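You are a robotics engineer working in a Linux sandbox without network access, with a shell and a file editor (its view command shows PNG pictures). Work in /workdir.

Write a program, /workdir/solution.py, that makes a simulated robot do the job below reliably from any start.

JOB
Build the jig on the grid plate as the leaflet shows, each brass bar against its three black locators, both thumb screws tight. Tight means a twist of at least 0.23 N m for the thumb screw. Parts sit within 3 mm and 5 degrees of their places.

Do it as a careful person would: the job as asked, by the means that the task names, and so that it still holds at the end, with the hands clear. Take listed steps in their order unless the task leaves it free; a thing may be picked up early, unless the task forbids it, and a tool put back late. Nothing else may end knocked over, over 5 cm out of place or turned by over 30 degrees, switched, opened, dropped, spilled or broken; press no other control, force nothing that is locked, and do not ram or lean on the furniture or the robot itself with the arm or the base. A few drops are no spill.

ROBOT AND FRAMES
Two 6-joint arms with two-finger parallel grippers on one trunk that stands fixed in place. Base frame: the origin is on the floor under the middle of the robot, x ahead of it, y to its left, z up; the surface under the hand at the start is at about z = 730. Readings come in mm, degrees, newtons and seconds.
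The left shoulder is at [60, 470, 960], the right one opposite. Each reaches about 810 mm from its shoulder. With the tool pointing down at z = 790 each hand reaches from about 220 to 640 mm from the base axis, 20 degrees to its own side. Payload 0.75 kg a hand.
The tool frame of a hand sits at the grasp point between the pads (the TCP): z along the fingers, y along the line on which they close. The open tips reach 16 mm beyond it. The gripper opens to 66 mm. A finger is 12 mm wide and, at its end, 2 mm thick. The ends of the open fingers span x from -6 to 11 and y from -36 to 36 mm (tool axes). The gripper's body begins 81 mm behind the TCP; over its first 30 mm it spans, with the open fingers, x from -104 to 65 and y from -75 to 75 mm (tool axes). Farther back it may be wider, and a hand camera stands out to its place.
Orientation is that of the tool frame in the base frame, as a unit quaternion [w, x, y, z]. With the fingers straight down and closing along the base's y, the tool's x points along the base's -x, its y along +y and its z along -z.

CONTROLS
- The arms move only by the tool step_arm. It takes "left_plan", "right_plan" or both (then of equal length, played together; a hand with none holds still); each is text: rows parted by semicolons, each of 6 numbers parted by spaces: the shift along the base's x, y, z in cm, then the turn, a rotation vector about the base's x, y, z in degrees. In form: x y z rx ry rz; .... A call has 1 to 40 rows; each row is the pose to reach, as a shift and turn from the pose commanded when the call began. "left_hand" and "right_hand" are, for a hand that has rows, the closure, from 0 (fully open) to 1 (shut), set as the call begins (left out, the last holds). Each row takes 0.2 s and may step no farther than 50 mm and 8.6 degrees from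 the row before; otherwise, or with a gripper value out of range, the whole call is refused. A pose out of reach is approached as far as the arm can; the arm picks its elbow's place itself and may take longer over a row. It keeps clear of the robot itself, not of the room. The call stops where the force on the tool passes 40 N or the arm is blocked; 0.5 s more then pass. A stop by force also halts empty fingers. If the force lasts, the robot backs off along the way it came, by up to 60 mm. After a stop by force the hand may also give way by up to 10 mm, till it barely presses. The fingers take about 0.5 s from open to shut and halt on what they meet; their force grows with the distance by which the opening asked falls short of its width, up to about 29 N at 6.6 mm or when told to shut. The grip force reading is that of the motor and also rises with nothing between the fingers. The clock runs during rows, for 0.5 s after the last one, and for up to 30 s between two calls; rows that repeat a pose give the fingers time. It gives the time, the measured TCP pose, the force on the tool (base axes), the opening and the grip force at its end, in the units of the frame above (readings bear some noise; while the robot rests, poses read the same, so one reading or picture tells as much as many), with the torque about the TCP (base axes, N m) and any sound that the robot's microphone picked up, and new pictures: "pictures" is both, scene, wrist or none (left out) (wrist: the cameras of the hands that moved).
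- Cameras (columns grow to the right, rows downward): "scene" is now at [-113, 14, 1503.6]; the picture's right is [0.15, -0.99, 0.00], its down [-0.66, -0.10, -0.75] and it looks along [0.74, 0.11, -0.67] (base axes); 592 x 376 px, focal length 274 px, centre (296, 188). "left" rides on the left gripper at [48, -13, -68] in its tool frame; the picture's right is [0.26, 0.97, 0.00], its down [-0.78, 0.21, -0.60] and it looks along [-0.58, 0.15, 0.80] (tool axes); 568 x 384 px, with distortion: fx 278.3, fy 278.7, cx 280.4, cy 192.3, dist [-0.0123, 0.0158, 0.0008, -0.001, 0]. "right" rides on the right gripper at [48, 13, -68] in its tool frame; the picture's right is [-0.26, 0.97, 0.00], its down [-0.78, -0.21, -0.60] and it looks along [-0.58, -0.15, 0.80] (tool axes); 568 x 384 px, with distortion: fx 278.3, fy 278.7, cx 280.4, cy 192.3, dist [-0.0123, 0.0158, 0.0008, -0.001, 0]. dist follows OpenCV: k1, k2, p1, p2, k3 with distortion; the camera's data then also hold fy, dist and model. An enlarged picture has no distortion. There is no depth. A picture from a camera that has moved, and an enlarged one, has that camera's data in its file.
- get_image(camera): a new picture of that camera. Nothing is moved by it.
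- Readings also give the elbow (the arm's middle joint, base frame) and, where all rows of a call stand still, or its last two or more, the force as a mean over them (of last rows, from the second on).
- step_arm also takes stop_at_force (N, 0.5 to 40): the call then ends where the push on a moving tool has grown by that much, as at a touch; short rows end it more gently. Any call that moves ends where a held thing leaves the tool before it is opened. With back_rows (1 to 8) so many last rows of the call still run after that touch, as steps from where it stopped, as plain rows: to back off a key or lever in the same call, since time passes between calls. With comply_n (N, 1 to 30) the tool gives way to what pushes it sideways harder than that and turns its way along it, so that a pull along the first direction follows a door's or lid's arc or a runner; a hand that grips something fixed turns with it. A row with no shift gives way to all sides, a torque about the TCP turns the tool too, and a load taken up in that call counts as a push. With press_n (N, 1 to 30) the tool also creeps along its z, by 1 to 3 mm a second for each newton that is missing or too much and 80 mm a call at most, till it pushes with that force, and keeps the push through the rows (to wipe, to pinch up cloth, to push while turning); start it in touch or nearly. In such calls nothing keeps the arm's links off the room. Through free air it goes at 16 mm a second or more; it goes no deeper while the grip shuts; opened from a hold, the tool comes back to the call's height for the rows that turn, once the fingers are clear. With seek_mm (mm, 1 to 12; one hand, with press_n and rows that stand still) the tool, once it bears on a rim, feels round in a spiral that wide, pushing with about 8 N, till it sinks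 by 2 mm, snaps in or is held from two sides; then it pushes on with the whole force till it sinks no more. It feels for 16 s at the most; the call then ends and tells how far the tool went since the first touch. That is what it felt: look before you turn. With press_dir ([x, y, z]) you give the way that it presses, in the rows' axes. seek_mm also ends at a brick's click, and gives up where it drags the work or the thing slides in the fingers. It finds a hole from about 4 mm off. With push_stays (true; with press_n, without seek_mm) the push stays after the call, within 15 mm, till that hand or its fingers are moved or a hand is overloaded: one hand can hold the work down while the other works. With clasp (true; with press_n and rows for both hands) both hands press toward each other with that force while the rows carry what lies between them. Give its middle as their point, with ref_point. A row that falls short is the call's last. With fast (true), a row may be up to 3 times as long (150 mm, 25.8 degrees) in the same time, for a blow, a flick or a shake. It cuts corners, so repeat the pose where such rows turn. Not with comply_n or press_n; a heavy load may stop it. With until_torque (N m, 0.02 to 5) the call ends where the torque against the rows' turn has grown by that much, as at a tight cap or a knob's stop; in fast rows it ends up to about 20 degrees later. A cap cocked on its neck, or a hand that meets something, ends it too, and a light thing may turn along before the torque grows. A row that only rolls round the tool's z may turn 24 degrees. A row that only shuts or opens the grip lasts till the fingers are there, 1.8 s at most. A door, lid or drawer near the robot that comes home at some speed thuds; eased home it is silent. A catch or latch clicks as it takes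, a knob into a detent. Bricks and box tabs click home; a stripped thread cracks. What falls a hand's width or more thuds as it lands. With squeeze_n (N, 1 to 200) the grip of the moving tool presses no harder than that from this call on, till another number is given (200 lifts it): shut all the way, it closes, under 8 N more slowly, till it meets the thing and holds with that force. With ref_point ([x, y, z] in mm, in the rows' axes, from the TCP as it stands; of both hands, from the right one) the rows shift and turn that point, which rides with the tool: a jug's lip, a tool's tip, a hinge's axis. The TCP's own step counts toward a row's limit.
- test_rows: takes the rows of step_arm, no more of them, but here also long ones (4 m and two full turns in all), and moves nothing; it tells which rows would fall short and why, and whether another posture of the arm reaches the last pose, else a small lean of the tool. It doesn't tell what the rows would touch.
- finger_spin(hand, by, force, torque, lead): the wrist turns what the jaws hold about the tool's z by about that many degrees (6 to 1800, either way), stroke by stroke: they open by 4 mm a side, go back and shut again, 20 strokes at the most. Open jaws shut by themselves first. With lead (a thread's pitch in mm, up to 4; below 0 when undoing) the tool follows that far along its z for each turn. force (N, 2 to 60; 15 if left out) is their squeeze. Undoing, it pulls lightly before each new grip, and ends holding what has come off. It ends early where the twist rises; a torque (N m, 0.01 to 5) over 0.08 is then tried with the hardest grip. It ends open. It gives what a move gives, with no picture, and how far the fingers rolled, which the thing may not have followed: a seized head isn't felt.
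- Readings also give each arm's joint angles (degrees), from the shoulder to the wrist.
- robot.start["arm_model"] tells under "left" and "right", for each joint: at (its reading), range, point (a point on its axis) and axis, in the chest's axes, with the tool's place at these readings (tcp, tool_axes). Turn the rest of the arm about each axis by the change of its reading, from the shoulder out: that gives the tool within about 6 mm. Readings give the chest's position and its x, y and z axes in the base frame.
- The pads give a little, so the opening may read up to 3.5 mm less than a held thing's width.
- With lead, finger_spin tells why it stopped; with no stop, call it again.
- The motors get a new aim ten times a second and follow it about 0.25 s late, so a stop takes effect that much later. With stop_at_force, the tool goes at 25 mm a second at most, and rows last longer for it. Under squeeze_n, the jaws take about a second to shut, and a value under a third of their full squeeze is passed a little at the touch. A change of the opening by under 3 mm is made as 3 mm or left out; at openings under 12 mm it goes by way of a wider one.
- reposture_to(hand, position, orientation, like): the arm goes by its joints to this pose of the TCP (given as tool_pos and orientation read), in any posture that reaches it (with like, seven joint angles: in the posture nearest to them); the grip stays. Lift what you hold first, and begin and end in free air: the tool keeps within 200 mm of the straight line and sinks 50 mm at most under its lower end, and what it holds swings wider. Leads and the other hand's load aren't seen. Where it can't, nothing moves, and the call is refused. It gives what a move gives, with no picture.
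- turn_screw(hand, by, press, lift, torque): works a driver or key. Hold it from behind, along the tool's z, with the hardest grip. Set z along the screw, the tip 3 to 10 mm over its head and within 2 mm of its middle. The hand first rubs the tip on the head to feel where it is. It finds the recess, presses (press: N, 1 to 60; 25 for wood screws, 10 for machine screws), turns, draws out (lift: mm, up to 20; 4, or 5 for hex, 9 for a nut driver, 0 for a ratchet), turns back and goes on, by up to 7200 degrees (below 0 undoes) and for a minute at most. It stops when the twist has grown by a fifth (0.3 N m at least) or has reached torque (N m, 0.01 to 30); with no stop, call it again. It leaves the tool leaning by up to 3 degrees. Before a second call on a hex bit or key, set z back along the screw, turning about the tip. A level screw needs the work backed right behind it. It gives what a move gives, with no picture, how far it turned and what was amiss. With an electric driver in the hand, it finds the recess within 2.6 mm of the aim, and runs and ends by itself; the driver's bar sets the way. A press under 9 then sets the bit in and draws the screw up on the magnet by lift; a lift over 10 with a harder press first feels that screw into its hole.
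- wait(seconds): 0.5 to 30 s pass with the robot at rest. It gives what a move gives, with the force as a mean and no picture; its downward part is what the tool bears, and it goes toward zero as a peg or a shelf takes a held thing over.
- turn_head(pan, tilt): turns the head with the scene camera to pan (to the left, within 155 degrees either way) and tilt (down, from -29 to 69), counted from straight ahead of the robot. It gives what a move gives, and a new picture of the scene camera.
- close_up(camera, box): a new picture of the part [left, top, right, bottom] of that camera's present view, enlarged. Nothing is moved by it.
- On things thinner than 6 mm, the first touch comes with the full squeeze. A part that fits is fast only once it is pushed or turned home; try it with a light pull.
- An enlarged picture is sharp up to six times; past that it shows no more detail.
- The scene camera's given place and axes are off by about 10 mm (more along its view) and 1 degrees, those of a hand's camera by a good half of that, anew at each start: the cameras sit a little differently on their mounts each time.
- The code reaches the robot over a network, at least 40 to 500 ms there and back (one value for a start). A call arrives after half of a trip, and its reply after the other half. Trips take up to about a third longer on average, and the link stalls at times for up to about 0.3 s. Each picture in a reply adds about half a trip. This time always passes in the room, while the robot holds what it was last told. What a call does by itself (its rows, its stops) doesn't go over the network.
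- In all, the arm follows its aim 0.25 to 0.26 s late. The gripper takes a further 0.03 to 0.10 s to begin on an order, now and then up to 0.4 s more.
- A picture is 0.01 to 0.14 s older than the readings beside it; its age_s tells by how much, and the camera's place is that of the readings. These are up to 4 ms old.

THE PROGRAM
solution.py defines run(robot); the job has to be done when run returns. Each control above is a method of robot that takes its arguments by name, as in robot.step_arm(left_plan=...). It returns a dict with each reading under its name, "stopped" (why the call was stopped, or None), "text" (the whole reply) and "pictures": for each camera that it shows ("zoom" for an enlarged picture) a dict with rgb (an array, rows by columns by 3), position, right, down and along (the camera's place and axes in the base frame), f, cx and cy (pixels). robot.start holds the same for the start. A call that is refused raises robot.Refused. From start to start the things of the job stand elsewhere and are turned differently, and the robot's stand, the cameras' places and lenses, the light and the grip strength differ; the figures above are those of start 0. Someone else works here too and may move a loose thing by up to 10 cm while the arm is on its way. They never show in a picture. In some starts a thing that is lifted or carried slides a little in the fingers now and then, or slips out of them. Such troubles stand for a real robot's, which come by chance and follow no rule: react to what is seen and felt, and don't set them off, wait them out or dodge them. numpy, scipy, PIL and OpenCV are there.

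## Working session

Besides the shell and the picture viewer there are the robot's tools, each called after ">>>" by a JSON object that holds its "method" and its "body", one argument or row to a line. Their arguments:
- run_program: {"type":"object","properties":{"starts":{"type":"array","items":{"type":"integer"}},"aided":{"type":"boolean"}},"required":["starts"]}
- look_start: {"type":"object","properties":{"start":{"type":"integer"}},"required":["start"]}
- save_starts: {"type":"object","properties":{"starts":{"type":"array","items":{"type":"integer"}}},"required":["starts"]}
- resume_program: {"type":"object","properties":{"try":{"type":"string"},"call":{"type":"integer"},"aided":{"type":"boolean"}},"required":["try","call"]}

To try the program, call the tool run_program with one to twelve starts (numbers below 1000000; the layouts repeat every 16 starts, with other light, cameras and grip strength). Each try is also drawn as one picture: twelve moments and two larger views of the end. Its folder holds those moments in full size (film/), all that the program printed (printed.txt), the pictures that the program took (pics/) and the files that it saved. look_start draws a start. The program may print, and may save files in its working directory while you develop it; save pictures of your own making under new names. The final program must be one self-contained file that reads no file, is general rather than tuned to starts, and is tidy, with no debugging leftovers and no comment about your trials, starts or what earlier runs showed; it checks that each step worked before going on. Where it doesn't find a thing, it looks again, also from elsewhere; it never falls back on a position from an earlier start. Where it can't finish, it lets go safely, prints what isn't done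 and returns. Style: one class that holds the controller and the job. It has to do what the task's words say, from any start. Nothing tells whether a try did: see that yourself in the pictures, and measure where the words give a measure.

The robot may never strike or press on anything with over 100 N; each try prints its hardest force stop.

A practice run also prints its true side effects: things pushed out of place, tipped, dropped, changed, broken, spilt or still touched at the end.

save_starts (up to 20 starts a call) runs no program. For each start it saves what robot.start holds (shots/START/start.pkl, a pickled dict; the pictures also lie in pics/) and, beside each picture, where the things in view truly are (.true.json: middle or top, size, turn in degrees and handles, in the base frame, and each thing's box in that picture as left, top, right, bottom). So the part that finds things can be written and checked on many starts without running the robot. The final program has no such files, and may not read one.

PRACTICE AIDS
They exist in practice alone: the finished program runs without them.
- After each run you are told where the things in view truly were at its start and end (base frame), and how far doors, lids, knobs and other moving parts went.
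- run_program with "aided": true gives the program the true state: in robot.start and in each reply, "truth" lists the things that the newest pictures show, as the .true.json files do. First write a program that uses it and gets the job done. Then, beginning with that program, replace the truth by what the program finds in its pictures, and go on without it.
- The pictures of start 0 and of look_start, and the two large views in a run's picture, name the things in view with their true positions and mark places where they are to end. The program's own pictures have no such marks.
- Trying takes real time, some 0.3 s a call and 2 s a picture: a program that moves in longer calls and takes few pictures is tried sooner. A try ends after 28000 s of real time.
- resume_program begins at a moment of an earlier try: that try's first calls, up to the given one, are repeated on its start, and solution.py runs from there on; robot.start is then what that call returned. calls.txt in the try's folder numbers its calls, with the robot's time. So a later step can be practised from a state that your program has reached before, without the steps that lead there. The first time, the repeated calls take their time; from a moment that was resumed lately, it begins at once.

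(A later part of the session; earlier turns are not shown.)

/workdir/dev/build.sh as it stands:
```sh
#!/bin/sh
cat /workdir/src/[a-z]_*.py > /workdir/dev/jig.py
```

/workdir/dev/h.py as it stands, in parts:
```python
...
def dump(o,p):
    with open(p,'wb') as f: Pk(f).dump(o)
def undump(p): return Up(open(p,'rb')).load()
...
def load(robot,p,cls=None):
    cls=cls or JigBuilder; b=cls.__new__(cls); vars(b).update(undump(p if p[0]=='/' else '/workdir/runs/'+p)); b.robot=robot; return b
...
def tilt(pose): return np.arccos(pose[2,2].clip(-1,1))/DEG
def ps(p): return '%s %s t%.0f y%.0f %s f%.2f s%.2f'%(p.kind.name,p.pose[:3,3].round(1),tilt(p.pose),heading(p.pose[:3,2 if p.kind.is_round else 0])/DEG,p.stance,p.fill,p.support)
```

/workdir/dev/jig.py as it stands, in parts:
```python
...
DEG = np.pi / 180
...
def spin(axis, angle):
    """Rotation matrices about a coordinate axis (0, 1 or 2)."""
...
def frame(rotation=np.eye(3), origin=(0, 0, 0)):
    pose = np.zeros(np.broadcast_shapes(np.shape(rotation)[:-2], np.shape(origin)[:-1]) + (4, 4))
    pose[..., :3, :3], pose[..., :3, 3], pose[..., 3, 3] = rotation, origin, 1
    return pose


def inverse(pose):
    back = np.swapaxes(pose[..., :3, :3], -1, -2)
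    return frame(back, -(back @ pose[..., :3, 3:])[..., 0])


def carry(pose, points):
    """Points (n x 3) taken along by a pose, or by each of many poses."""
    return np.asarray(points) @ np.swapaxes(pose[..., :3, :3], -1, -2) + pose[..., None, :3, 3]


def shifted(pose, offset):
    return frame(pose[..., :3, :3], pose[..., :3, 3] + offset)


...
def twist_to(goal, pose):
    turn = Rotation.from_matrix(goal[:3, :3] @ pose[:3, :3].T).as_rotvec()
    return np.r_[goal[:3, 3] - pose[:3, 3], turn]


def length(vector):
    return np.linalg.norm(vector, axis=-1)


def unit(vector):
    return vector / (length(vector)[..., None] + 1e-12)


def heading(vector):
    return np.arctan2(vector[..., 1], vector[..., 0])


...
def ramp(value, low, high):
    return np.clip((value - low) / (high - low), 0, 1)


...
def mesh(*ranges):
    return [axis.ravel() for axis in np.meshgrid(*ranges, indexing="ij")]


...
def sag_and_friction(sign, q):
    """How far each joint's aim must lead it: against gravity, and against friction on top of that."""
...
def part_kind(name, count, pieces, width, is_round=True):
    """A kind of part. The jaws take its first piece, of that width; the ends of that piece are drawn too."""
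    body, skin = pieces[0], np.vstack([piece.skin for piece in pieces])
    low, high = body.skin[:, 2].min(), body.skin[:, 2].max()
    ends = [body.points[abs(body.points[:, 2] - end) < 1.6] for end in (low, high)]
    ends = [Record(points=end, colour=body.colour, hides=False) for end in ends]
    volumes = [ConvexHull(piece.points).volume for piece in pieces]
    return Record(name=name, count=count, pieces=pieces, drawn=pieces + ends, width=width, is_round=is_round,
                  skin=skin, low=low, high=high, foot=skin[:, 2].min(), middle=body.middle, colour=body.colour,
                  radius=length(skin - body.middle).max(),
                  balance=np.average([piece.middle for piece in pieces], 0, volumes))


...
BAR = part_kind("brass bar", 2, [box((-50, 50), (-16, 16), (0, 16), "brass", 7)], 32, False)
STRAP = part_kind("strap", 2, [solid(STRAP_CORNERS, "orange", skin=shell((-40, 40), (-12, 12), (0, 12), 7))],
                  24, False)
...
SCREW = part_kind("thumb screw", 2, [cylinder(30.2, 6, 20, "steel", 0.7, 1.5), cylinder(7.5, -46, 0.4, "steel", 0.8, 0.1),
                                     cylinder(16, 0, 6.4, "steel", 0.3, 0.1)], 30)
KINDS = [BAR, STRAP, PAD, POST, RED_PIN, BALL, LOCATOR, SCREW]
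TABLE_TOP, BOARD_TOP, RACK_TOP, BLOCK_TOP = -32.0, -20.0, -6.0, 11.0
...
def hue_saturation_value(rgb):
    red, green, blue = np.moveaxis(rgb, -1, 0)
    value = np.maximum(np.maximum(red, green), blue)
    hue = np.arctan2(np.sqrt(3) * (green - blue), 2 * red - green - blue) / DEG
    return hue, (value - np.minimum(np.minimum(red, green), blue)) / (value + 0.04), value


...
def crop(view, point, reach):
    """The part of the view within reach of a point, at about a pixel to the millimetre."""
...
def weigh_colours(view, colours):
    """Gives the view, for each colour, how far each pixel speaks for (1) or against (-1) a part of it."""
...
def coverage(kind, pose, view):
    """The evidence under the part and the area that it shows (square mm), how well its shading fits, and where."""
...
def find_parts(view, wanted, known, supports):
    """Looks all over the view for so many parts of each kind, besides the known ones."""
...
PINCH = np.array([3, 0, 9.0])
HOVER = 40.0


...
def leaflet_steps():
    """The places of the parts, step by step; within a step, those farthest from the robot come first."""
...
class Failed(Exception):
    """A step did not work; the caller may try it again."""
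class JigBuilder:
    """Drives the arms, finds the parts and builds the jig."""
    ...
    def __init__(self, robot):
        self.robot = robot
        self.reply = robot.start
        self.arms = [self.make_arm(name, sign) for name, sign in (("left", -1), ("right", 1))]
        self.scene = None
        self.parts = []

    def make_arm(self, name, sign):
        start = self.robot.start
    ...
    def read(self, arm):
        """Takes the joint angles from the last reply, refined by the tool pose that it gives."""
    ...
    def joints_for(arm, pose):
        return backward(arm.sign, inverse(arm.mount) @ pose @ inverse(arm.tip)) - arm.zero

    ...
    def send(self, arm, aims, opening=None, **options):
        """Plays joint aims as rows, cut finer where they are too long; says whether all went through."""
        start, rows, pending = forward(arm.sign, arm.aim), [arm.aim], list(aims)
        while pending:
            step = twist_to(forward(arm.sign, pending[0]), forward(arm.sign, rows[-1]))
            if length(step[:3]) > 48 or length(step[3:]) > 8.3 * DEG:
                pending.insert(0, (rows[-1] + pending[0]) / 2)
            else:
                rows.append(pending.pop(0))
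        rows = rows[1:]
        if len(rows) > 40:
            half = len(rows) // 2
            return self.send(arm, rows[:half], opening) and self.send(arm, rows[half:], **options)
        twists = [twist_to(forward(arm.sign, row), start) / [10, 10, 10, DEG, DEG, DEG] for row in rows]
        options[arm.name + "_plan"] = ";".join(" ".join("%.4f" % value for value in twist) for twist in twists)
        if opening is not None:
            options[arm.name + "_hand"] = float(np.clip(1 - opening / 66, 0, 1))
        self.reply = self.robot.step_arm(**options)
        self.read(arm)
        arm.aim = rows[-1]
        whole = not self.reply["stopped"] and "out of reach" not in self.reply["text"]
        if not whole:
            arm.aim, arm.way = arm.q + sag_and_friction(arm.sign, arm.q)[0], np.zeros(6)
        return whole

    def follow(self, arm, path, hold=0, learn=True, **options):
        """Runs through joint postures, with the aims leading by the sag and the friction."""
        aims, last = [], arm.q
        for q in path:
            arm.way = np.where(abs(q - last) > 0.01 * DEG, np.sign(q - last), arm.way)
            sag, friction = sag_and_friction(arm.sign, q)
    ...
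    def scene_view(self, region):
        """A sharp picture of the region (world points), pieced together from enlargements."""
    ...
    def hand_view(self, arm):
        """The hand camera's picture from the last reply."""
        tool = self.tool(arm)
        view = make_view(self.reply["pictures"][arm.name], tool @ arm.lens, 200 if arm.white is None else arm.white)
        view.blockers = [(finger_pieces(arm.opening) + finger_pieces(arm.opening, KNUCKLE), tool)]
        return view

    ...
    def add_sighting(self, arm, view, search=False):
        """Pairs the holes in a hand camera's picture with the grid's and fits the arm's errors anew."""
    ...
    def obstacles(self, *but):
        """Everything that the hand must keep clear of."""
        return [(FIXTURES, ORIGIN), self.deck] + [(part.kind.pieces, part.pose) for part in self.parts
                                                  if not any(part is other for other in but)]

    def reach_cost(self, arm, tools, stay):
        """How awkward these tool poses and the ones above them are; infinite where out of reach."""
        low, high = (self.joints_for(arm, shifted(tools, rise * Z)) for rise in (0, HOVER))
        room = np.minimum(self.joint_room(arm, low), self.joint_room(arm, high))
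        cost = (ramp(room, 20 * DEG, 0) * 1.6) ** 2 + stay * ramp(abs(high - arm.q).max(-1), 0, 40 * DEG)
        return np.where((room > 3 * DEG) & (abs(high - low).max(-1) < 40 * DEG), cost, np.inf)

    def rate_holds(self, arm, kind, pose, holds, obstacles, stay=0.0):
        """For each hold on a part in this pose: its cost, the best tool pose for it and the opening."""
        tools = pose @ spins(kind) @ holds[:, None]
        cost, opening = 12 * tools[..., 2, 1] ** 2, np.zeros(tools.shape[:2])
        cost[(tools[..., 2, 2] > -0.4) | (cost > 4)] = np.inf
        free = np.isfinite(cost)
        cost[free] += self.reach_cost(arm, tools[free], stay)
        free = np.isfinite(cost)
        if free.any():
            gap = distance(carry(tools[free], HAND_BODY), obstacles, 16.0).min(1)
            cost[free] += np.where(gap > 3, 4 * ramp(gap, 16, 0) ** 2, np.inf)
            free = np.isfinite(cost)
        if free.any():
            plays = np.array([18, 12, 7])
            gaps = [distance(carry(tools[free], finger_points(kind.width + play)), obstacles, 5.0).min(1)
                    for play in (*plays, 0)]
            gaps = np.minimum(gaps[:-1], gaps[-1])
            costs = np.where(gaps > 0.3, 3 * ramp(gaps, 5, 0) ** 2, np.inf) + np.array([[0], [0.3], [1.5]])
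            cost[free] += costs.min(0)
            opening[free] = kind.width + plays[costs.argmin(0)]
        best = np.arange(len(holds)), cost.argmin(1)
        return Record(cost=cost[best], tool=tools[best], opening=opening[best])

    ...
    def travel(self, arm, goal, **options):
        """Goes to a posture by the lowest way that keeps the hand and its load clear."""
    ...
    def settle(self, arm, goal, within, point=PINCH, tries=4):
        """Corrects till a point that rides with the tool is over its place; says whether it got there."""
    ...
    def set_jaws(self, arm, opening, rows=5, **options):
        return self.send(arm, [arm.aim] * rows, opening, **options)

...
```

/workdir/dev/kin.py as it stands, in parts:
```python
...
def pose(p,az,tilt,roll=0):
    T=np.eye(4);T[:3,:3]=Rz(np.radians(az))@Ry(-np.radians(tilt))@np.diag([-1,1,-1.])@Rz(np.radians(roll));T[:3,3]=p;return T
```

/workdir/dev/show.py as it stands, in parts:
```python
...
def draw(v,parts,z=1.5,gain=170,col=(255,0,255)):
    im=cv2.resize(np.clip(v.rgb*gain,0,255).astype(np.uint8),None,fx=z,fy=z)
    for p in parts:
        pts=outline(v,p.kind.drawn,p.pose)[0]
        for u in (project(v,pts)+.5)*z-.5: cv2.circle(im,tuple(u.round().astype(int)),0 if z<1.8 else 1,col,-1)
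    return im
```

View /workdir/pics/leaf.png

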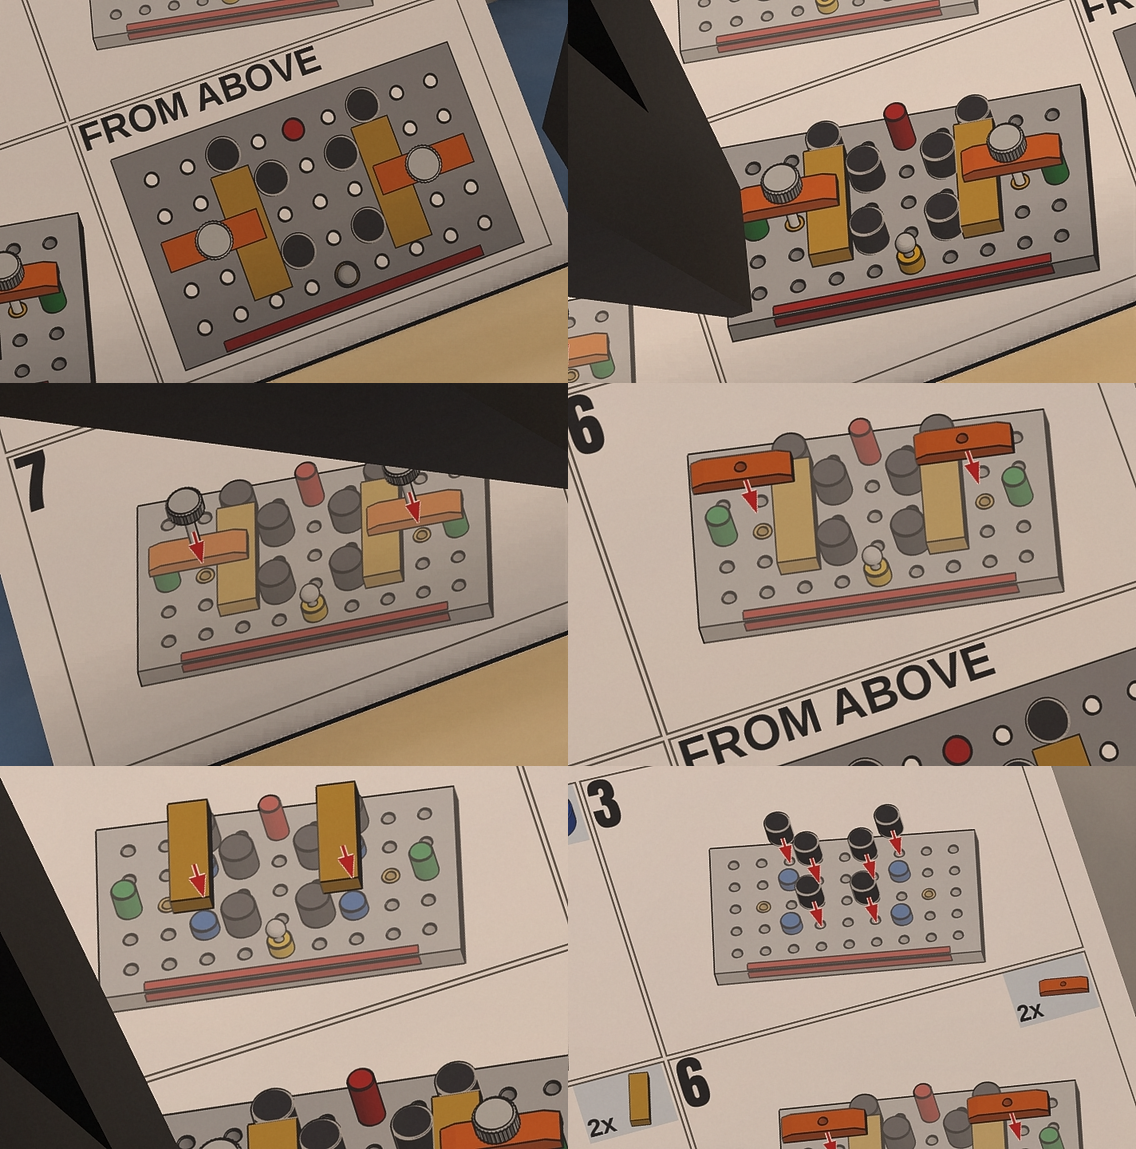

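View /workdir/runs/017_start5/found.png

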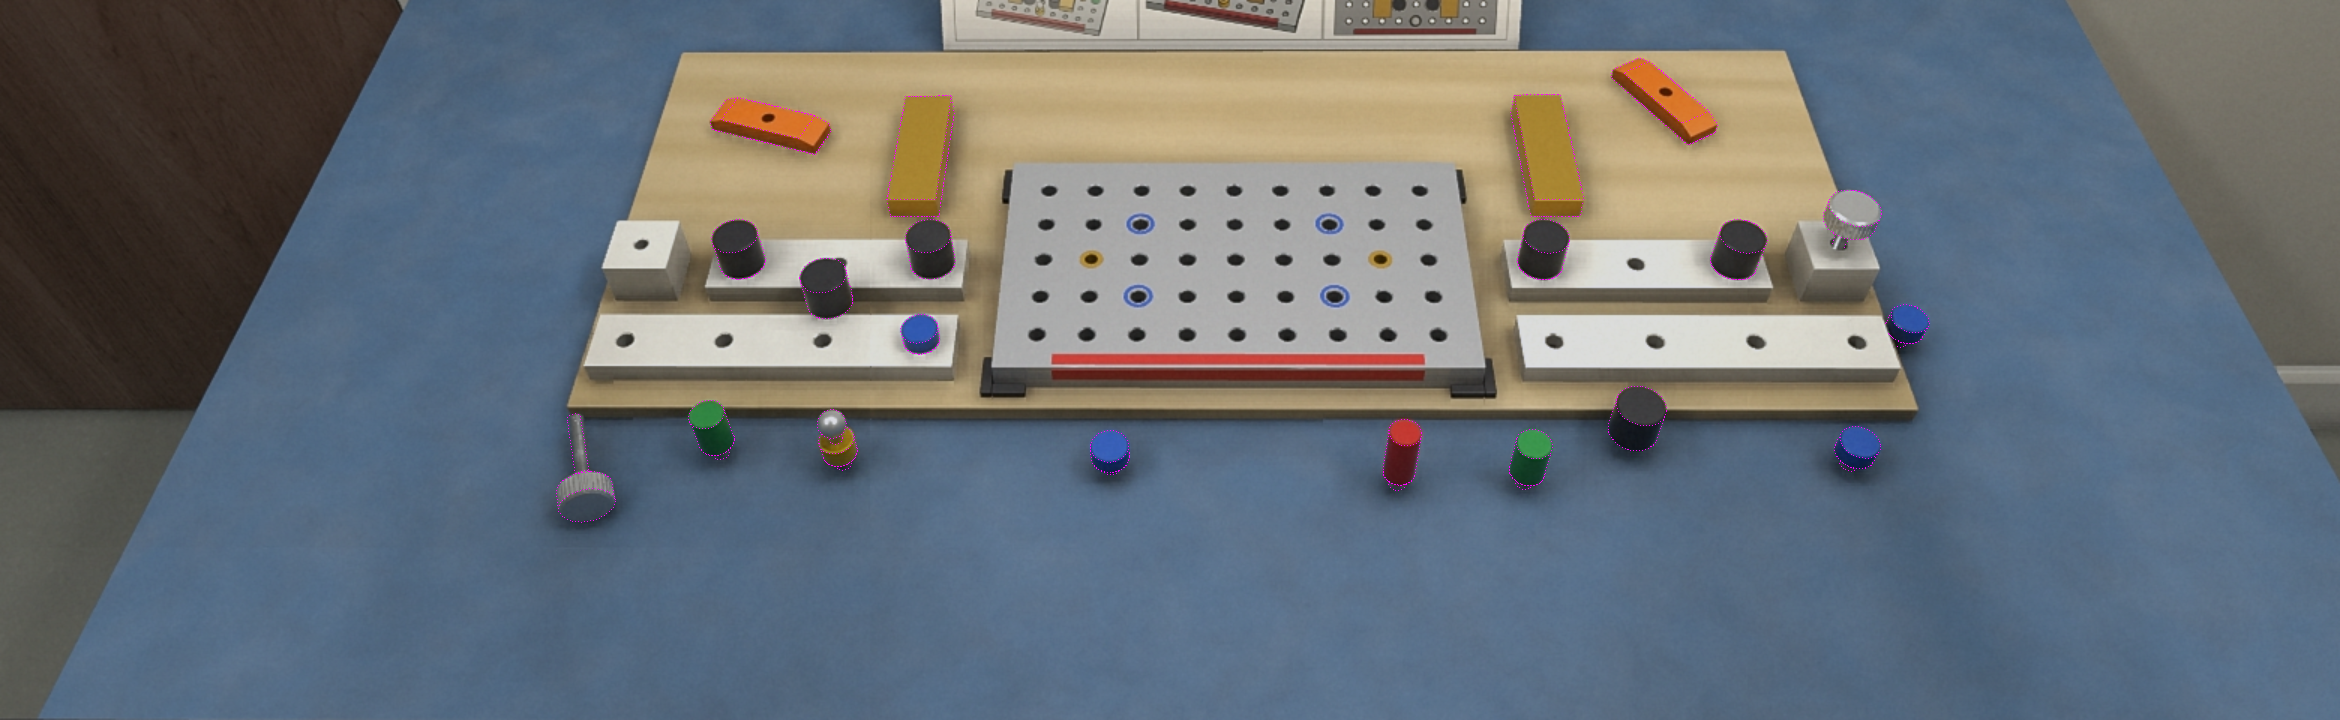

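```bash
cd /workdir && python - <<'E'
import re
def sub(f,a,b):
    s=open(f).read(); assert s.count(a)==1,(f,a,s.count(a)); open(f,'w').write(s.replace(a,b))
sub('src/b_shapes.py',"""                  radius=length(skin - body.middle).max(),
""","""                  radius=length(skin - body.middle).max(), hover=max(40, 25 - skin[:, 2].min()),
""")
sub('src/e_grips.py',"HOVER = 40.0\n","")
sub('src/n_plan.py','''    def reach_cost(self, arm, tools, stay):
        """How awkward these tool poses and the ones above them are; infinite where out of reach."""
        low, high = (self.joints_for(arm, shifted(tools, rise * Z)) for rise in (0, HOVER))''','''    def reach_cost(self, arm, tools, hover, stay, slack=0.0):
        """How awkward these tool poses and the ones above them are; infinite where out of reach."""
        low, high = (self.joints_for(arm, shifted(tools, rise * Z)) for rise in (0, hover))''')
sub('src/n_plan.py',"(room > 3 * DEG) &","(room > (3 - slack) * DEG) &")
sub('src/n_plan.py',"obstacles, stay=0.0):\n        \"\"\"For each","obstacles, stay=0.0, slack=0.0):\n        \"\"\"For each")
sub('src/n_plan.py',"cost[(tools[..., 2, 2] > -0.4) | (cost > 4)] = np.inf","cost[(tools[..., 2, 2] > 0.04 * slack - 0.4) | (cost > 4 + slack)] = np.inf")
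sub('src/n_plan.py',"self.reach_cost(arm, tools[free], stay)","self.reach_cost(arm, tools[free], kind.hover, stay, slack)")
sub('src/n_plan.py',"np.where(gap > 3, 4 * ramp(gap, 16, 0) ** 2, np.inf)","np.where(gap > 3 - slack, (1 - gap / 16) ** 2 * 4, np.inf)")
sub('src/n_plan.py',"np.where(gaps > 0.3, 3 * ramp(gaps, 5, 0) ** 2, np.inf)","np.where(gaps > 0.3 - slack, (1 - gaps / 5) ** 2 * 3, np.inf)")
sub('src/m_control.py','''        self.reply = self.robot.step_arm(**options)
        self.read(arm)
        arm.aim = rows[-1]
        whole = not self.reply["stopped"] and "out of reach" not in self.reply["text"]
        if not whole:
            arm.aim, arm.way = arm.q + sag_and_friction(arm.sign, arm.q)[0], np.zeros(6)
        return whole
''','''        try:
            self.reply = self.robot.step_arm(**options)
        except self.robot.Refused as refusal:
            raise Failed("a move was refused: %s" % refusal)
        self.read(arm)
        arm.aim = rows[-1]
        whole = not self.reply["stopped"] and "out of reach" not in self.reply["text"]
        if not whole:
            arm.aim, arm.way = arm.q + sag_and_friction(arm.sign, arm.q)[0], np.zeros(6)
        if self.reply["stopped"] and "until_torque" not in options:
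            raise Failed("the %s arm was stopped: %s" % (arm.name, self.reply["stopped"]))
        return whole
''')
sub('src/m_control.py',"        self.parts = []\n","        self.parts = []\n        self.steps = leaflet_steps()\n")
E
cat >> src/o_actions.py <<'E'

    def inspect(self, arm, part):
        """Corrects the part's pose by the newest picture of the hand's camera."""
        seen = self.look_at(arm, part, self.hand_view(arm))
        if seen.fill < 0.15 or seen.support < 0.35:
            raise Failed("the %s is not where it was" % part.kind.name)
        vars(part).update(vars(seen))

    def check_held(self, arm):
        """Makes sure, by the newest reading and picture, that the part is in the hand, and how it sits."""
        kind = arm.held.kind
        if not -4.5 < arm.opening - kind.width < 1.5 or self.look_in_hand(arm, self.hand_view(arm)) < 0.3:
            raise Failed("the %s is not held well" % kind.name)

    def take(self, part, slot):
        """Picks the part up on its way to the slot; returns the arm and the place where it is to go next."""
        plan, last = self.plan_move(part, slot), None
        for _ in range(4):
            if plan is None:
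                raise Failed("no hand can take the %s" % part.kind.name)
            arm = plan.arm
            above = self.joints_for(arm, shifted(plan.tool, 40 * Z))
            if arm is last and abs(above - arm.q).max() < 20 * DEG:
                break
            self.travel(arm, above, hold=2, opening=plan.opening + 14, pictures="wrist")
            self.inspect(arm, part)
            plan, last = self.plan_move(part, slot, stay=4), arm
        else:
            raise Failed("the %s is not seen clearly" % part.kind.name)
        self.glide(arm, shifted(plan.tool, 24 * Z), hold=2, opening=plan.opening)
        self.settle(arm, shifted(plan.tool, 24 * Z), 1.5)
        self.glide(arm, plan.tool, pace=0.25, hold=2)
        if not self.settle(arm, plan.tool, 1.3, tries=2) and length(twist_to(plan.tool, self.tool(arm))[:3]) > 4:
            raise Failed("the fingers did not get round the %s" % part.kind.name)
        self.set_jaws(arm, 0)
        if not -4.5 < arm.opening - part.kind.width < 1.5:
            raise Failed("the fingers missed the %s" % part.kind.name)
        arm.held, part.in_hand = part, inverse(self.tool(arm)) @ part.pose
        self.glide(arm, shifted(self.tool(arm), part.kind.hover * Z), hold=2, pictures="wrist")
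        self.check_held(arm)
        return arm, plan.goal

    def hold_for(self, arm, goal, stay=0.0):
        """The tool pose and the opening with which to leave the held part at the goal."""
        part = arm.held
        rate = self.rate_holds(arm, part.kind, goal.pose, inverse(part.in_hand)[None], self.obstacles(part), stay, 2.5)
        if not np.isfinite(rate.cost[0]):
            raise Failed("the %s can't be put down as it is held" % part.kind.name)
        return rate.tool[0], rate.opening[0]

    def hover_over(self, arm, goal):
        """Brings the held part over the goal and looks at both; returns what hold_for gives then."""
        above = shifted(self.hold_for(arm, goal)[0], arm.held.kind.hover * Z)
        self.travel(arm, self.joints_for(arm, above), hold=2, pictures="wrist")
        self.add_sighting(arm, self.hand_view(arm))
        self.check_held(arm)
        return self.hold_for(arm, goal, stay=4)

    def held_pose(self, arm):
        return self.tool(arm) @ arm.held.in_hand

    def release(self, arm, opening):
        """Opens the jaws, lifts the hand and takes a picture."""
        part = arm.held
        part.pose, arm.held = self.held_pose(arm), None
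        self.set_jaws(arm, opening, rows=3)
        self.glide(arm, shifted(self.tool(arm), 40 * Z), hold=2, pictures="wrist")

    def enter(self, arm, pose, mouth):
        """Lowers the held part, turned as in that pose, till its tip is in the hole with that mouth."""
        part = arm.held
        inward = unit((arm.mount[:3, 3] - mouth) * [1, 1, 0])
        tip = part.kind.foot * Z
        for attempt in range(14):
            offset = 0.7 * inward + spin(2, 2.4 * attempt) @ X * 0.6 * np.sqrt(max(attempt - 2, 0))
            tool = frame(pose[:3, :3], mouth + offset - pose[:3, :3] @ tip) @ inverse(part.in_hand)
            self.glide(arm, shifted(tool, 3 * Z), hold=2, **({"pictures": "wrist"} if attempt % 2 else {}))
            if attempt % 2:
                self.add_sighting(arm, self.hand_view(arm))
                self.check_held(arm)
            self.settle(arm, shifted(tool, 3 * Z), 0.7, carry(part.in_hand, [tip])[0])
            self.glide(arm, shifted(tool, -7 * Z), pace=0.2, hold=2, learn=False)
            if carry(self.held_pose(arm), [tip])[0, 2] < mouth[2] - 2:
                return
        raise Failed("the %s did not find its hole" % part.kind.name)

    def seat_peg(self, arm, slot):
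        tool, opening = self.hover_over(arm, slot)
        self.enter(arm, tool @ arm.held.in_hand, slot.pose[:3, 3])
        for push in (3, 8, 14):
            self.glide(arm, shifted(tool, -push * Z), pace=0.2, hold=2, learn=False)
            if self.held_pose(arm)[2, 3] < 1.0:
                break
        self.glide(arm, tool, hold=1, learn=False)
        self.release(arm, opening)

    def lay_bar(self, arm, slot):
        """Sets the bar on its pads a little clear of the locators and slides it against them."""
        tool, opening = self.hover_over(arm, slot)
        toward = np.array([1, -np.sign(slot.pose[1, 3]), 0])
        self.glide(arm, shifted(tool, 20 * Z - 3 * toward), hold=2)
        self.settle(arm, shifted(tool, 20 * Z - 3 * toward), 1.2)
        self.glide(arm, shifted(tool, Z - 3 * toward), pace=0.2, hold=2)
        self.glide(arm, shifted(tool, 5 * toward - Z), pace=0.1, hold=2, learn=False)
        self.release(arm, opening)

    def put_down(self, arm, goal):
        tool, opening = self.hover_over(arm, goal)
        self.glide(arm, shifted(tool, 3 * Z), hold=2)
        self.settle(arm, shifted(tool, 3 * Z), 0.7)
        self.glide(arm, shifted(tool, -1.5 * Z), pace=0.1, hold=2, learn=False)
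        self.release(arm, opening)
E
cat > src/q_main.py <<'E'

    # ------------------------------------------------------------ the job

    def slots(self):
        return [slot for step in self.steps for slot in step]

    def loose_parts(self, kind):
        return [part for part in self.parts if part.kind is kind and all(slot.part is not part for slot in self.slots())]

    def park(self):
        for arm in self.arms:
            if abs(arm.q - self.PARK).max() > 8 * DEG:
                self.travel(arm, self.PARK)

    def survey(self):
        """Finds all loose parts anew with the scene camera."""
        self.park()
        view = self.scene_view(np.transpose(mesh([-260, 230], [-560, 560], [TABLE_TOP, 20])))
        self.parts = [slot.part for slot in self.slots() if slot.part]
        view.blockers = [body for body in self.obstacles() if body is not self.deck]
        wanted = [(kind, sum(slot.kind is kind and not slot.part for slot in self.slots())) for kind in KINDS]
        self.parts += find_parts(view, [entry for entry in wanted if entry[1]], self.parts, view.blockers)

    def fill(self, slot):
        """Brings a part into the slot."""
        parts = self.loose_parts(slot.kind)
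        if not parts:
            raise Failed("no loose %s is seen" % slot.kind.name)
        part = max(parts, key=lambda part: part.pose[1, 3] * np.sign(slot.pose[1, 3]))
        for _ in range(4):
            arm, goal = self.take(part, slot)
            if goal is slot:
                break
            self.put_down(arm, goal)
            part.stance = goal.stance
            self.inspect(arm, part)
        else:
            raise Failed("the %s can't be turned the right way" % part.kind.name)
        {BAR.name: self.lay_bar, STRAP.name: self.put_down}.get(slot.kind.name, self.seat_peg)(arm, slot)
        part.stance = "level"
        self.inspect(arm, part)
        if length(part.pose[:3, 3] - slot.pose[:3, 3]) > 2.5:
            raise Failed("the %s does not sit in its place" % part.kind.name)
        slot.part = part
E
cat > dev/d.py <<'E'
"""logging subclass"""
from h import *
import jig, traceback
class Counter:
    def __init__(s,r,n=0): s.r=r; s.n=n; s.start=r.start; s.Refused=r.Refused
    def __getattr__(s,k):
        f=getattr(s.r,k)
        def g(**kw):
            s.n+=1; return f(**kw)
        return g
LOG=[None]
def log(*a):
    if LOG[0] is None: LOG[0]=open('log.txt','w')
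    print(*a,file=LOG[0],flush=True)
def v3(v): return '(%s)'%' '.join('%.1f'%x for x in v)
def jpg(name,im): cv2.imwrite(name+'.jpg',im[...,::-1],[1,88])
class Dev(JigBuilder):
    verbose=False
    def tag(s): return 'c%d t%.0f'%(s.robot.n,s.reply['clock'])
    def force(s,a): return v3(s.reply[a.name+'_contact_force'])
    def look_at(s,arm,part,view):
        keep=(view.rgb.astype(np.float16),view.f,view.centre,view.pose,arm.opening,s.tool(arm))
        t=time.process_time(); new=super().look_at(arm,part,view)
        log('  ',s.tag(),'look',ps(new),'d',v3(new.pose[:3,3]-part.pose[:3,3]),'%.1fs'%(time.process_time()-t))
        jpg('k%04d_look'%s.robot.n,draw(view,[new])); return new
    def look_in_hand(s,arm,view):
        e=arm.held.in_hand; sup=super().look_in_hand(arm,view); t=twist_to(s.tool(arm)@arm.held.in_hand,s.tool(arm)@e)
        k=arm.held.kind; ax=2 if k.is_round else 0
        log('  ',s.tag(),'hand s%.2f'%sup,'w%.1f'%arm.opening,v3(t[:3]),'%.1fdeg'%(np.arccos(min(1,e[:3,ax]@arm.held.in_hand[:3,ax]))/DEG))
        jpg('k%04d_hand'%s.robot.n,draw(view,[Record(kind=k,pose=s.held_pose(arm))])); return sup
    def plan_move(s,part,goal,*a,**k):
        t=time.process_time(); p=super().plan_move(part,goal,*a,**k)
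        log('   plan',p and '%s c%.1f tilt%.0f az%.0f op%.0f %s'%(p.arm.name,p.cost,180-tilt(p.tool),heading(p.tool[:3,2])/DEG,p.opening,'direct' if p.goal is goal else 'via '+v3(p.goal.pose[:3,3])+p.goal.stance),'%.1fs'%(time.process_time()-t)); return p
    def glide(s,arm,*goals,**k):
        r=super().glide(arm,*goals,**k)
        if s.verbose or k.get('learn') is False:
            m=twist_to(s.tool(arm),goals[-1]); log('     ',s.tag(),'glide miss',v3(m[:3]),v3(m[3:]/DEG),'F',s.force(arm),'part',v3(s.held_pose(arm)[:3,3]) if arm.held else '')
        return r
    def survey(s):
        t=time.process_time(); views=[]; orig=s.scene_view
        s.scene_view=lambda r:(views.append(orig(r)),views[-1])[1]
        try: super().survey()
        finally: del s.scene_view
        log(s.tag(),'survey %.1fs'%(time.process_time()-t),len(s.parts))
        for p in s.parts:
            if all(sl.part is not p for sl in s.slots()): log('     ',ps(p))
        jpg('k%04d_survey'%s.robot.n,draw(views[-1],s.parts,1))
    def fill(s,slot):
        s.save(); log(s.tag(),'FILL',slot.kind.name,v3(slot.pose[:3,3]))
        try: return super().fill(slot)
        except Failed as e: log(s.tag(),'FAILED',e); print(s.tag(),'FAILED',e); raise
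    def save(s):
        dump({k:v for k,v in vars(s).items() if k not in('robot','view')},'s%d.pkl'%s.robot.n)
def resume(robot,run,n,cls=Dev,f=None):
    b=load(Counter(robot,n),'%s/%s'%(run,f or 's%d.pkl'%n),cls)
    if not hasattr(b,'steps'): b.steps=leaflet_steps()
    return b
E
cat > solution.py <<'E'
import sys; sys.path.insert(0,'/workdir/dev')
from d import *
def run(robot):
    b=resume(robot,'015_start5',42,f='state.pkl')
    b.survey()
    try:
        for slot in b.slots():
            if slot.pose[1,3]<0 and slot.kind is not SCREW: b.fill(slot)
    except Failed: pass
    b.save()
E
sh dev/build.sh; cd dev; OMP_NUM_THREADS=1 python t19.py 5; cd ..; tail -3 runs/015_start5/calls.txt | cut -c1-200
```

```text
5: [NONE strap [139 320 -20] t0 y71] 16s
40 115.8 s step_arm
41 119.2 s step_arm
42 123.6 s step_arm
```

>>> {"method": "resume_program", "body": {
  "try": "015_start5",
  "call": 42,
  "aided": true
}}

```text
start 5: the program ran to its end; ended at 162 s after 18 calls; force stops 0; side effects: none; picture: runs/018_start5/film.png
truly, at the start (base frame, mm): rest pad middle [459.0, 170.0, 756.0], turned -90.0 degrees; rest pad middle [384.0, 54.0, 742.0], turned 177.0 degrees; locator middle [521.0, 170.0, 763.0], turned -90.0 degrees; locator middle [489.0, 230.0, 763.0], turned 127.0 degrees; locator middle [521.0, 290.0, 763.0], turned -90.0 degrees; heel post middle [394.0, 284.0, 750.0], turned 91.0 degrees; brass bar middle [624.0, 190.0, 750.0], turned -90.0 degrees; strap clamp middle [656.0, 299.0, 748.0], turned -108.0 degrees; rest pad middle [388.0, -373.0, 742.0], turned -60.0 degrees; rest pad middle [479.0, -428.0, 742.0], turned -86.0 degrees; locator middle [521.0, -210.0, 763.0], turned -90.0 degrees; locator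 middle [403.0, -249.0, 749.0], turned -106.0 degrees; locator middle [521.0, -330.0, 763.0], turned -90.0 degrees; heel post middle [375.0, -184.0, 750.0], turned 169.0 degrees; brass bar middle [624.0, -230.0, 750.0], turned -90.0 degrees; strap clamp middle [681.0, -320.0, 748.0], turned 31.0 degrees
truly, at the end (base frame, mm): rest pad middle [459.0, 170.0, 756.0], turned -90.0 degrees; rest pad middle [384.0, 54.0, 742.0], turned 177.0 degrees; locator middle [521.0, 170.0, 763.0], turned -90.0 degrees; locator middle [489.0, 230.0, 763.0], turned 127.0 degrees; locator middle [521.0, 290.0, 763.0], turned -90.0 degrees; heel post middle [394.0, 284.0, 750.0], turned 91.0 degrees; brass bar middle [624.0, 190.0, 750.0], turned -90.0 degrees; strap clamp middle [656.0, 299.0, 748.0], turned -108.0 degrees; rest pad middle [388.0, -373.0, 742.0], turned -60.0 degrees; rest pad middle [549.0, -80.0, 762.0], turned -164.0 degrees; locator middle [521.0, -210.0, 763.0], turned -90.0 degrees; locator middle [403.0, -249.0, 749.0], turned -106.0 degrees; locator middle [521.0, -330.0, 763.0], turned -90.0 degrees; heel post middle [375.0, -184.0, 750.0], turned 169.0 degrees; brass bar middle [624.0, -230.0, 750.0], turned -90.0 degrees; strap clamp middle [681.0, -320.0, 748.0], turned 31.0 degrees
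c60 t162 FAILED the pad is not where it was
```

```bash
cd /workdir; grep -v '^      [a-z]' runs/018_start5/log.txt; tail -2 runs/018_start5/calls.txt; ls runs/018_start5
```

```text
c48 t124 survey 7.8s 20
c48 t124 FILL pad (30.0 -60.0 0.0)
   plan right c1.4 tilt35 az88 op40 direct 0.8s
   c49 t137 look pad [ -40.3 -408.2  -18.8] t0 y24 level f0.71 s0.77 d (-0.8 0.5 1.2) 0.6s
   plan right c1.5 tilt35 az88 op40 direct 0.8s
   c53 t146 hand s0.74 w20.7 (0.8 0.1 -0.5) 0.2deg
   c54 t152 hand s0.67 w20.7 (-0.5 -0.1 -0.6) 0.7deg
   c60 t162 look pad [ 30.6 -60.2   1. ] t0 y-5 seated f0.10 s0.76 d (0.3 -0.1 0.1) 0.6s
c60 t162 FAILED the pad is not where it was
59 159.7 s step_arm
60 161.7 s step_arm
calls.txt
film
film.png
k0048_survey.jpg
k0049_look.jpg
k0053_hand.jpg
k0054_hand.jpg
k0060_look.jpg
log.txt
pics
printed.txt
s48.pkl
s60.pkl
solution.py
```

View /workdir/runs/018_start5/k0060_look.jpg

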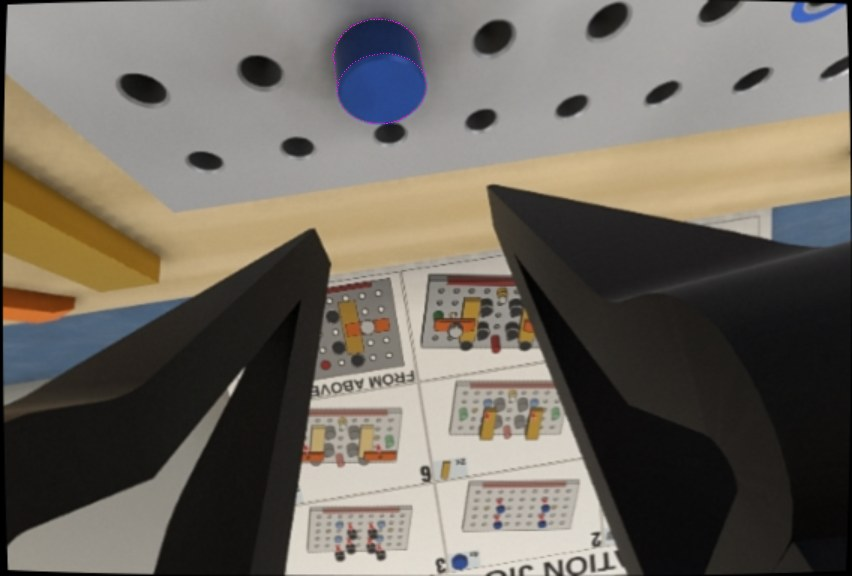

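```bash
cd /workdir; grep  'glide' runs/018_start5/log.txt
```

```text
      c56 t155 glide miss (0.3 0.0 1.3) (-0.0 0.0 0.1) F (0.9 1.5 4.1) part (29.7 -60.4 6.3)
      c57 t157 glide miss (0.9 0.5 3.9) (-0.1 -0.1 -0.0) F (-1.7 -0.6 7.5) part (30.9 -59.5 0.9)
      c58 t158 glide miss (0.2 -0.1 0.8) (0.1 0.0 -0.1) F (12.3 11.4 -5.9) part (30.2 -60.0 0.8)
```

```bash
cd /workdir && cat > dev/sub.py <<'E'
def sub(f,a,b,n=1):
    f='/workdir/src/'+[x for x in __import__('os').listdir('/workdir/src') if x.startswith(f)][0]
    s=open(f).read(); assert s.count(a)==n,(f,a,s.count(a)); open(f,'w').write(s.replace(a,b))
E
cd dev; python - <<'E'
from sub import sub
sub('d','''             "blue": (ground == "grey") & (to_hole < 9.5), "brass": (ground == "grey") & (to_hole < 9.5)}''',
'''             "blue": length(abs(spots) - [30, 60, 0]) < 9.5, "brass": length(abs(spots) - [0, 90, 0]) < 9.5}''')
sub('e','''def spins(kind):''','''def stand_off(tool):
    """The pose from which the hand's camera looks at what the tool is to take or has just left."""
    return shifted(tool, 30 * Z - 20 * tool[:3, 2])


def spins(kind):''')
sub('o',"above = self.joints_for(arm, shifted(plan.tool, 40 * Z))","above = self.joints_for(arm, stand_off(plan.tool))")
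sub('o','self.glide(arm, shifted(self.tool(arm), 40 * Z), hold=2, pictures="wrist")','self.glide(arm, shifted(self.tool(arm), 20 * Z), stand_off(self.tool(arm)), hold=2, pictures="wrist")')
E
sh build.sh
```

```text
(no output)
```

>>> {"method": "resume_program", "body": {
  "try": "015_start5",
  "call": 42,
  "aided": true
}}

```text
start 5: the program ran to its end; ended at 224 s after 43 calls; force stops 0; side effects: none; picture: runs/019_start5/film.png
truly, at the start (base frame, mm): rest pad middle [459.0, 170.0, 756.0], turned -90.0 degrees; rest pad middle [384.0, 54.0, 742.0], turned 177.0 degrees; locator middle [521.0, 170.0, 763.0], turned -90.0 degrees; locator middle [489.0, 230.0, 763.0], turned 127.0 degrees; locator middle [521.0, 290.0, 763.0], turned -90.0 degrees; heel post middle [394.0, 284.0, 750.0], turned 91.0 degrees; brass bar middle [624.0, 190.0, 750.0], turned -90.0 degrees; strap clamp middle [656.0, 299.0, 748.0], turned -108.0 degrees; rest pad middle [388.0, -373.0, 742.0], turned -60.0 degrees; rest pad middle [479.0, -428.0, 742.0], turned -86.0 degrees; locator middle [521.0, -210.0, 763.0], turned -90.0 degrees; locator middle [403.0, -249.0, 749.0], turned -106.0 degrees; locator middle [521.0, -330.0, 763.0], turned -90.0 degrees; heel post middle [375.0, -184.0, 750.0], turned 169.0 degrees; brass bar middle [624.0, -230.0, 750.0], turned -90.0 degrees; strap clamp middle [681.0, -320.0, 748.0], turned 31.0 degrees
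truly, at the end (base frame, mm): rest pad middle [459.0, 170.0, 756.0], turned -90.0 degrees; rest pad middle [384.0, 54.0, 742.0], turned 177.0 degrees; locator middle [521.0, 170.0, 763.0], turned -90.0 degrees; locator middle [489.0, 230.0, 763.0], turned 127.0 degrees; locator middle [521.0, 290.0, 763.0], turned -90.0 degrees; heel post middle [394.0, 284.0, 750.0], turned 91.0 degrees; brass bar middle [624.0, 190.0, 750.0], turned -90.0 degrees; strap clamp middle [656.0, 299.0, 748.0], turned -108.0 degrees; rest pad middle [490.0, -80.0, 762.0], turned 157.0 degrees; rest pad middle [549.0, -80.0, 762.0], turned -162.0 degrees; locator middle [521.0, -210.0, 763.0], turned -90.0 degrees; locator middle [403.0, -249.0, 749.0], turned -106.0 degrees; locator middle [572.0, -198.0, 756.0], turned 142.0 degrees; heel post middle [375.0, -184.0, 750.0], turned 169.0 degrees; brass bar middle [624.0, -232.0, 750.0], turned -87.0 degrees; strap clamp middle [681.0, -320.0, 748.0], turned 31.0 degrees
c85 t224 FAILED the right arm was stopped: stopped in row 8 (right hand): the held thing left the tool; the commanded pose is now the measured one
```

```bash
cd /workdir; grep -v '^      [a-z][a-z]' runs/019_start5/log.txt | tail -n +8; ls runs/019_start5
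```

```text
      c60 t160 glide miss (0.6 0.6 2.0) (0.1 -0.2 -0.0) F (-8.0 -10.6 4.6) part (30.1 -59.8 7.0)
      c61 t162 glide miss (0.8 0.3 4.2) (0.4 -0.1 -0.2) F (-12.0 -9.9 7.7) part (30.8 -59.5 1.2)
      c62 t163 glide miss (1.4 1.0 9.1) (0.1 -0.7 -0.2) F (-13.5 -11.8 13.3) part (31.7 -59.0 1.1)
      c63 t165 glide miss (2.1 1.4 14.9) (0.3 -0.9 -0.4) F (-19.9 -15.3 17.8) part (32.5 -58.5 0.9)
      c64 t166 glide miss (0.8 0.1 1.6) (0.2 -0.2 -0.0) F (12.2 12.6 -7.0) part (30.9 -59.9 1.6)
   c66 t170 look pad [ 30.9 -59.6   1.2] t0 y17 seated f0.20 s0.78 d (0.1 0.3 -0.3) 0.7s
c66 t170 FILL pad (-30.0 -60.0 0.0)
   plan right c1.4 tilt35 az130 op40 direct 0.9s
   c67 t179 look pad [-132.1 -352.6  -19.5] t0 y-88 level f0.68 s0.82 d (-1.1 0.8 0.5) 0.6s
   plan right c1.6 tilt35 az133 op40 direct 0.9s
   c72 t189 hand s0.70 w20.4 (-0.3 -0.7 0.0) 0.5deg
   c73 t196 hand s0.61 w20.7 (-0.5 -0.1 0.6) 0.7deg
      c75 t200 glide miss (1.1 0.5 3.0) (0.2 -0.3 -0.3) F (-2.9 -3.1 4.7) part (-29.3 -59.9 8.0)
      c76 t202 glide miss (0.7 0.2 3.9) (0.1 -0.4 -0.0) F (-8.0 -9.7 7.6) part (-29.2 -59.8 0.9)
      c77 t203 glide miss (0.8 0.1 0.8) (0.0 -0.1 -0.0) F (-7.0 -7.4 2.9) part (-29.2 -59.9 0.8)
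   c79 t207 look pad [-29.2 -60.4   0.7] t0 y-10 seated f0.17 s0.79 d (-0.1 -0.6 -0.2) 0.6s
c79 t207 FILL locator (60.0 -60.0 0.0)
   plan right c0.0 tilt35 az-22 op46 direct 1.1s
   c80 t212 look locator [   3.2 -311.1   -5.1] t0 y-112 seated f0.69 s0.82 d (1.3 -0.7 0.2) 0.7s
   plan right c0.3 tilt35 az-19 op46 direct 1.2s
   c84 t221 hand s0.81 w26.7 (0.4 0.4 0.2) 0.2deg
c85 t224 FAILED the right arm was stopped: stopped in row 8 (right hand): the held thing left the tool; the commanded pose is now the measured one
calls.txt
film
film.png
k0048_survey.jpg
k0049_look.jpg
k0053_hand.jpg
k0054_hand.jpg
k0066_look.jpg
k0067_look.jpg
k0072_hand.jpg
k0073_hand.jpg
k0079_look.jpg
k0080_look.jpg
k0084_hand.jpg
log.txt
pics
printed.txt
s48.pkl
s66.pkl
s79.pkl
s85.pkl
solution.py
```

View /workdir/runs/019_start5/film.png

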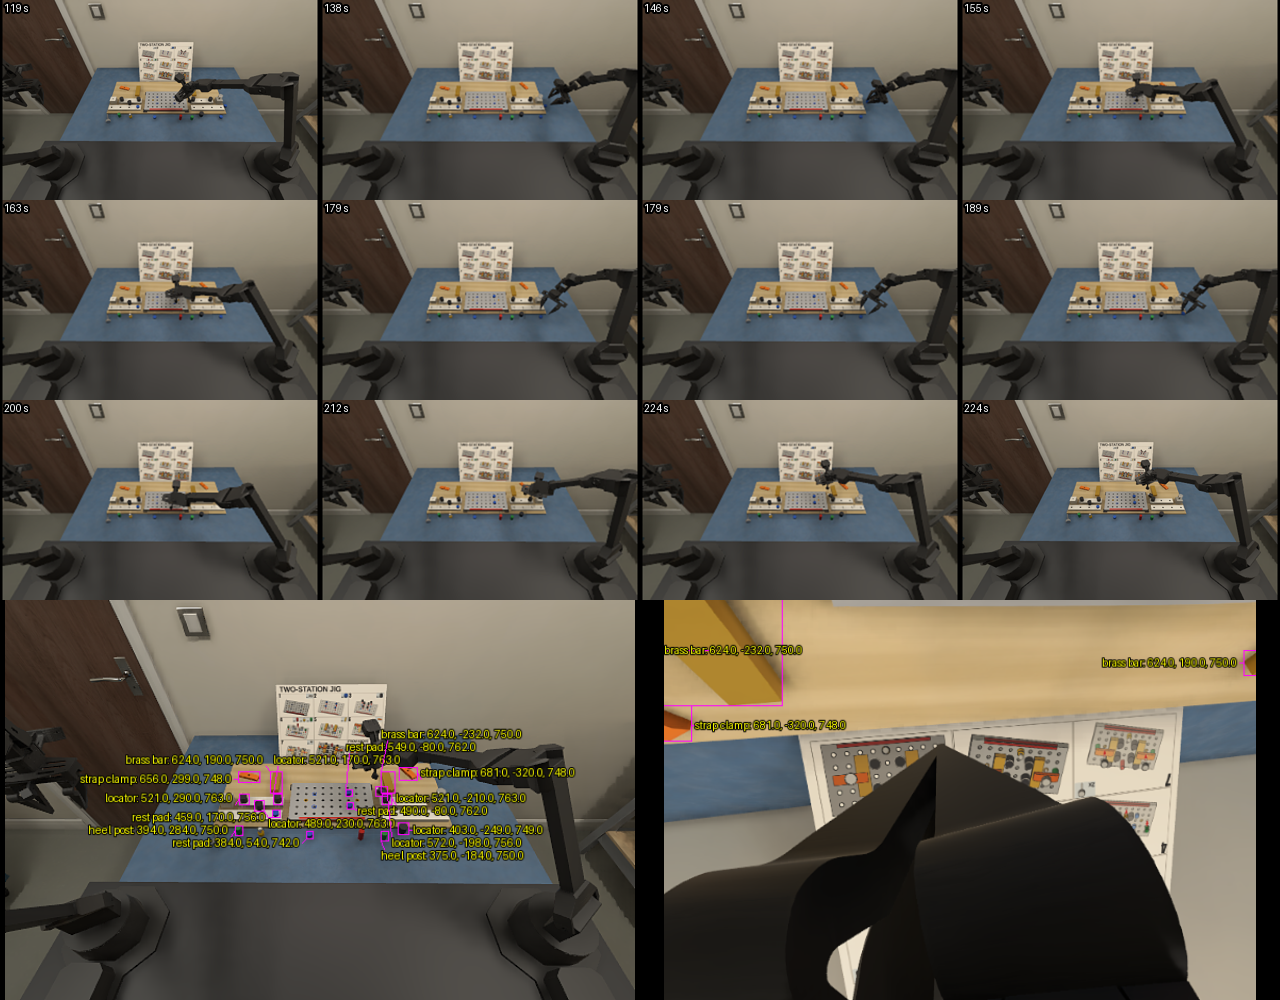

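```bash
cd /workdir; python - <<'E'
import cv2,numpy as np
a=[cv2.imread('runs/019_start5/%s.jpg'%n) for n in ('k0080_look','k0084_hand')]
cv2.imwrite('pics/a.png',cv2.resize(np.hstack(a),None,fx=.75,fy=.75))
E
python - <<'E'
s=open('/workdir/dev/d.py').read()
s=s.replace("        keep=(view.rgb.astype(np.float16),view.f,view.centre,view.pose,arm.opening,s.tool(arm))\n","        s.keep('look',arm,part)\n")
s=s.replace("        e=arm.held.in_hand; sup=","        s.keep('hand',arm,arm.held); e=arm.held.in_hand; sup=")
s=s.replace("    def save(s):","""    def keep(s,what,arm,part):
        dump(({k:v for k,v in vars(s).items() if k not in('robot','view','scene')},arm,part),'k%04d_%s.pkl'%(s.robot.n,what))
    def save(s):""")
s+='''def kept(p):
    d,arm,part=undump('/workdir/runs/'+p); b=JigBuilder.__new__(JigBuilder); vars(b).update(d); return b,arm,part
'''
open('/workdir/dev/d.py','w').write(s)
E
cd dev; cat > t21.py <<'E'
from d import *
b=load(None,'019_start5/s79.pkl'); arm=b.arms[1]; part=b.slots()[3].part; print(ps(part))
v=b.hand_view(arm); sup=b.obstacles(part); v.blockers=v.blockers+sup
m=carry(part.pose,[part.kind.middle])[0]; c=weigh_colours(crop(v,m,part.kind.radius+45),{'blue','steel'})
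put('../pics/b.png',cv2.resize(np.hstack([np.clip(c.rgb*170,0,255),np.dstack([c.evidence['blue']*127+127]*3)]).astype(np.uint8),None,fx=3,fy=3,interpolation=0))
s=coverage(part.kind,part.pose,c); print(s.total,s.area); print(np.array(hue_saturation_value(c.rgb[s.window][s.mask][::25])).T)
E
python t21.py
```

```text
pad [-29.2 -60.4   0.7] t0 y-10 seated f0.17 s0.79
87.7830185651852 515.1648971942479
[[-132.49    0.22    0.55]
 [-135.86    0.57    0.46]
 [-135.75    0.61    0.5 ]
 [-134.21    0.47    0.52]
 [-135.02    0.52    0.48]
 [-135.19    0.56    0.51]
 [-135.92    0.58    0.52]
 [-136.49    0.6     0.53]
 [-137.05    0.65    0.62]
 [-137.84    0.69    0.85]
 [-137.63    0.68    0.98]
 [-137.17    0.67    1.  ]
 [-137.43    0.67    1.  ]
 [-137.36    0.67    1.  ]
 [-137.26    0.68    1.02]
 [-137.33    0.68    1.03]
 [-137.61    0.68    1.04]
 [-137.68    0.68    1.06]
 [-137.76    0.68    1.07]
 [-137.66    0.67    1.08]
 [-137.5     0.67    1.09]
 [-137.6     0.68    1.1 ]
 [-133.26    0.16    1.03]
 [-137.35    0.66    1.05]
 [-133.16    0.18    1.07]]
```

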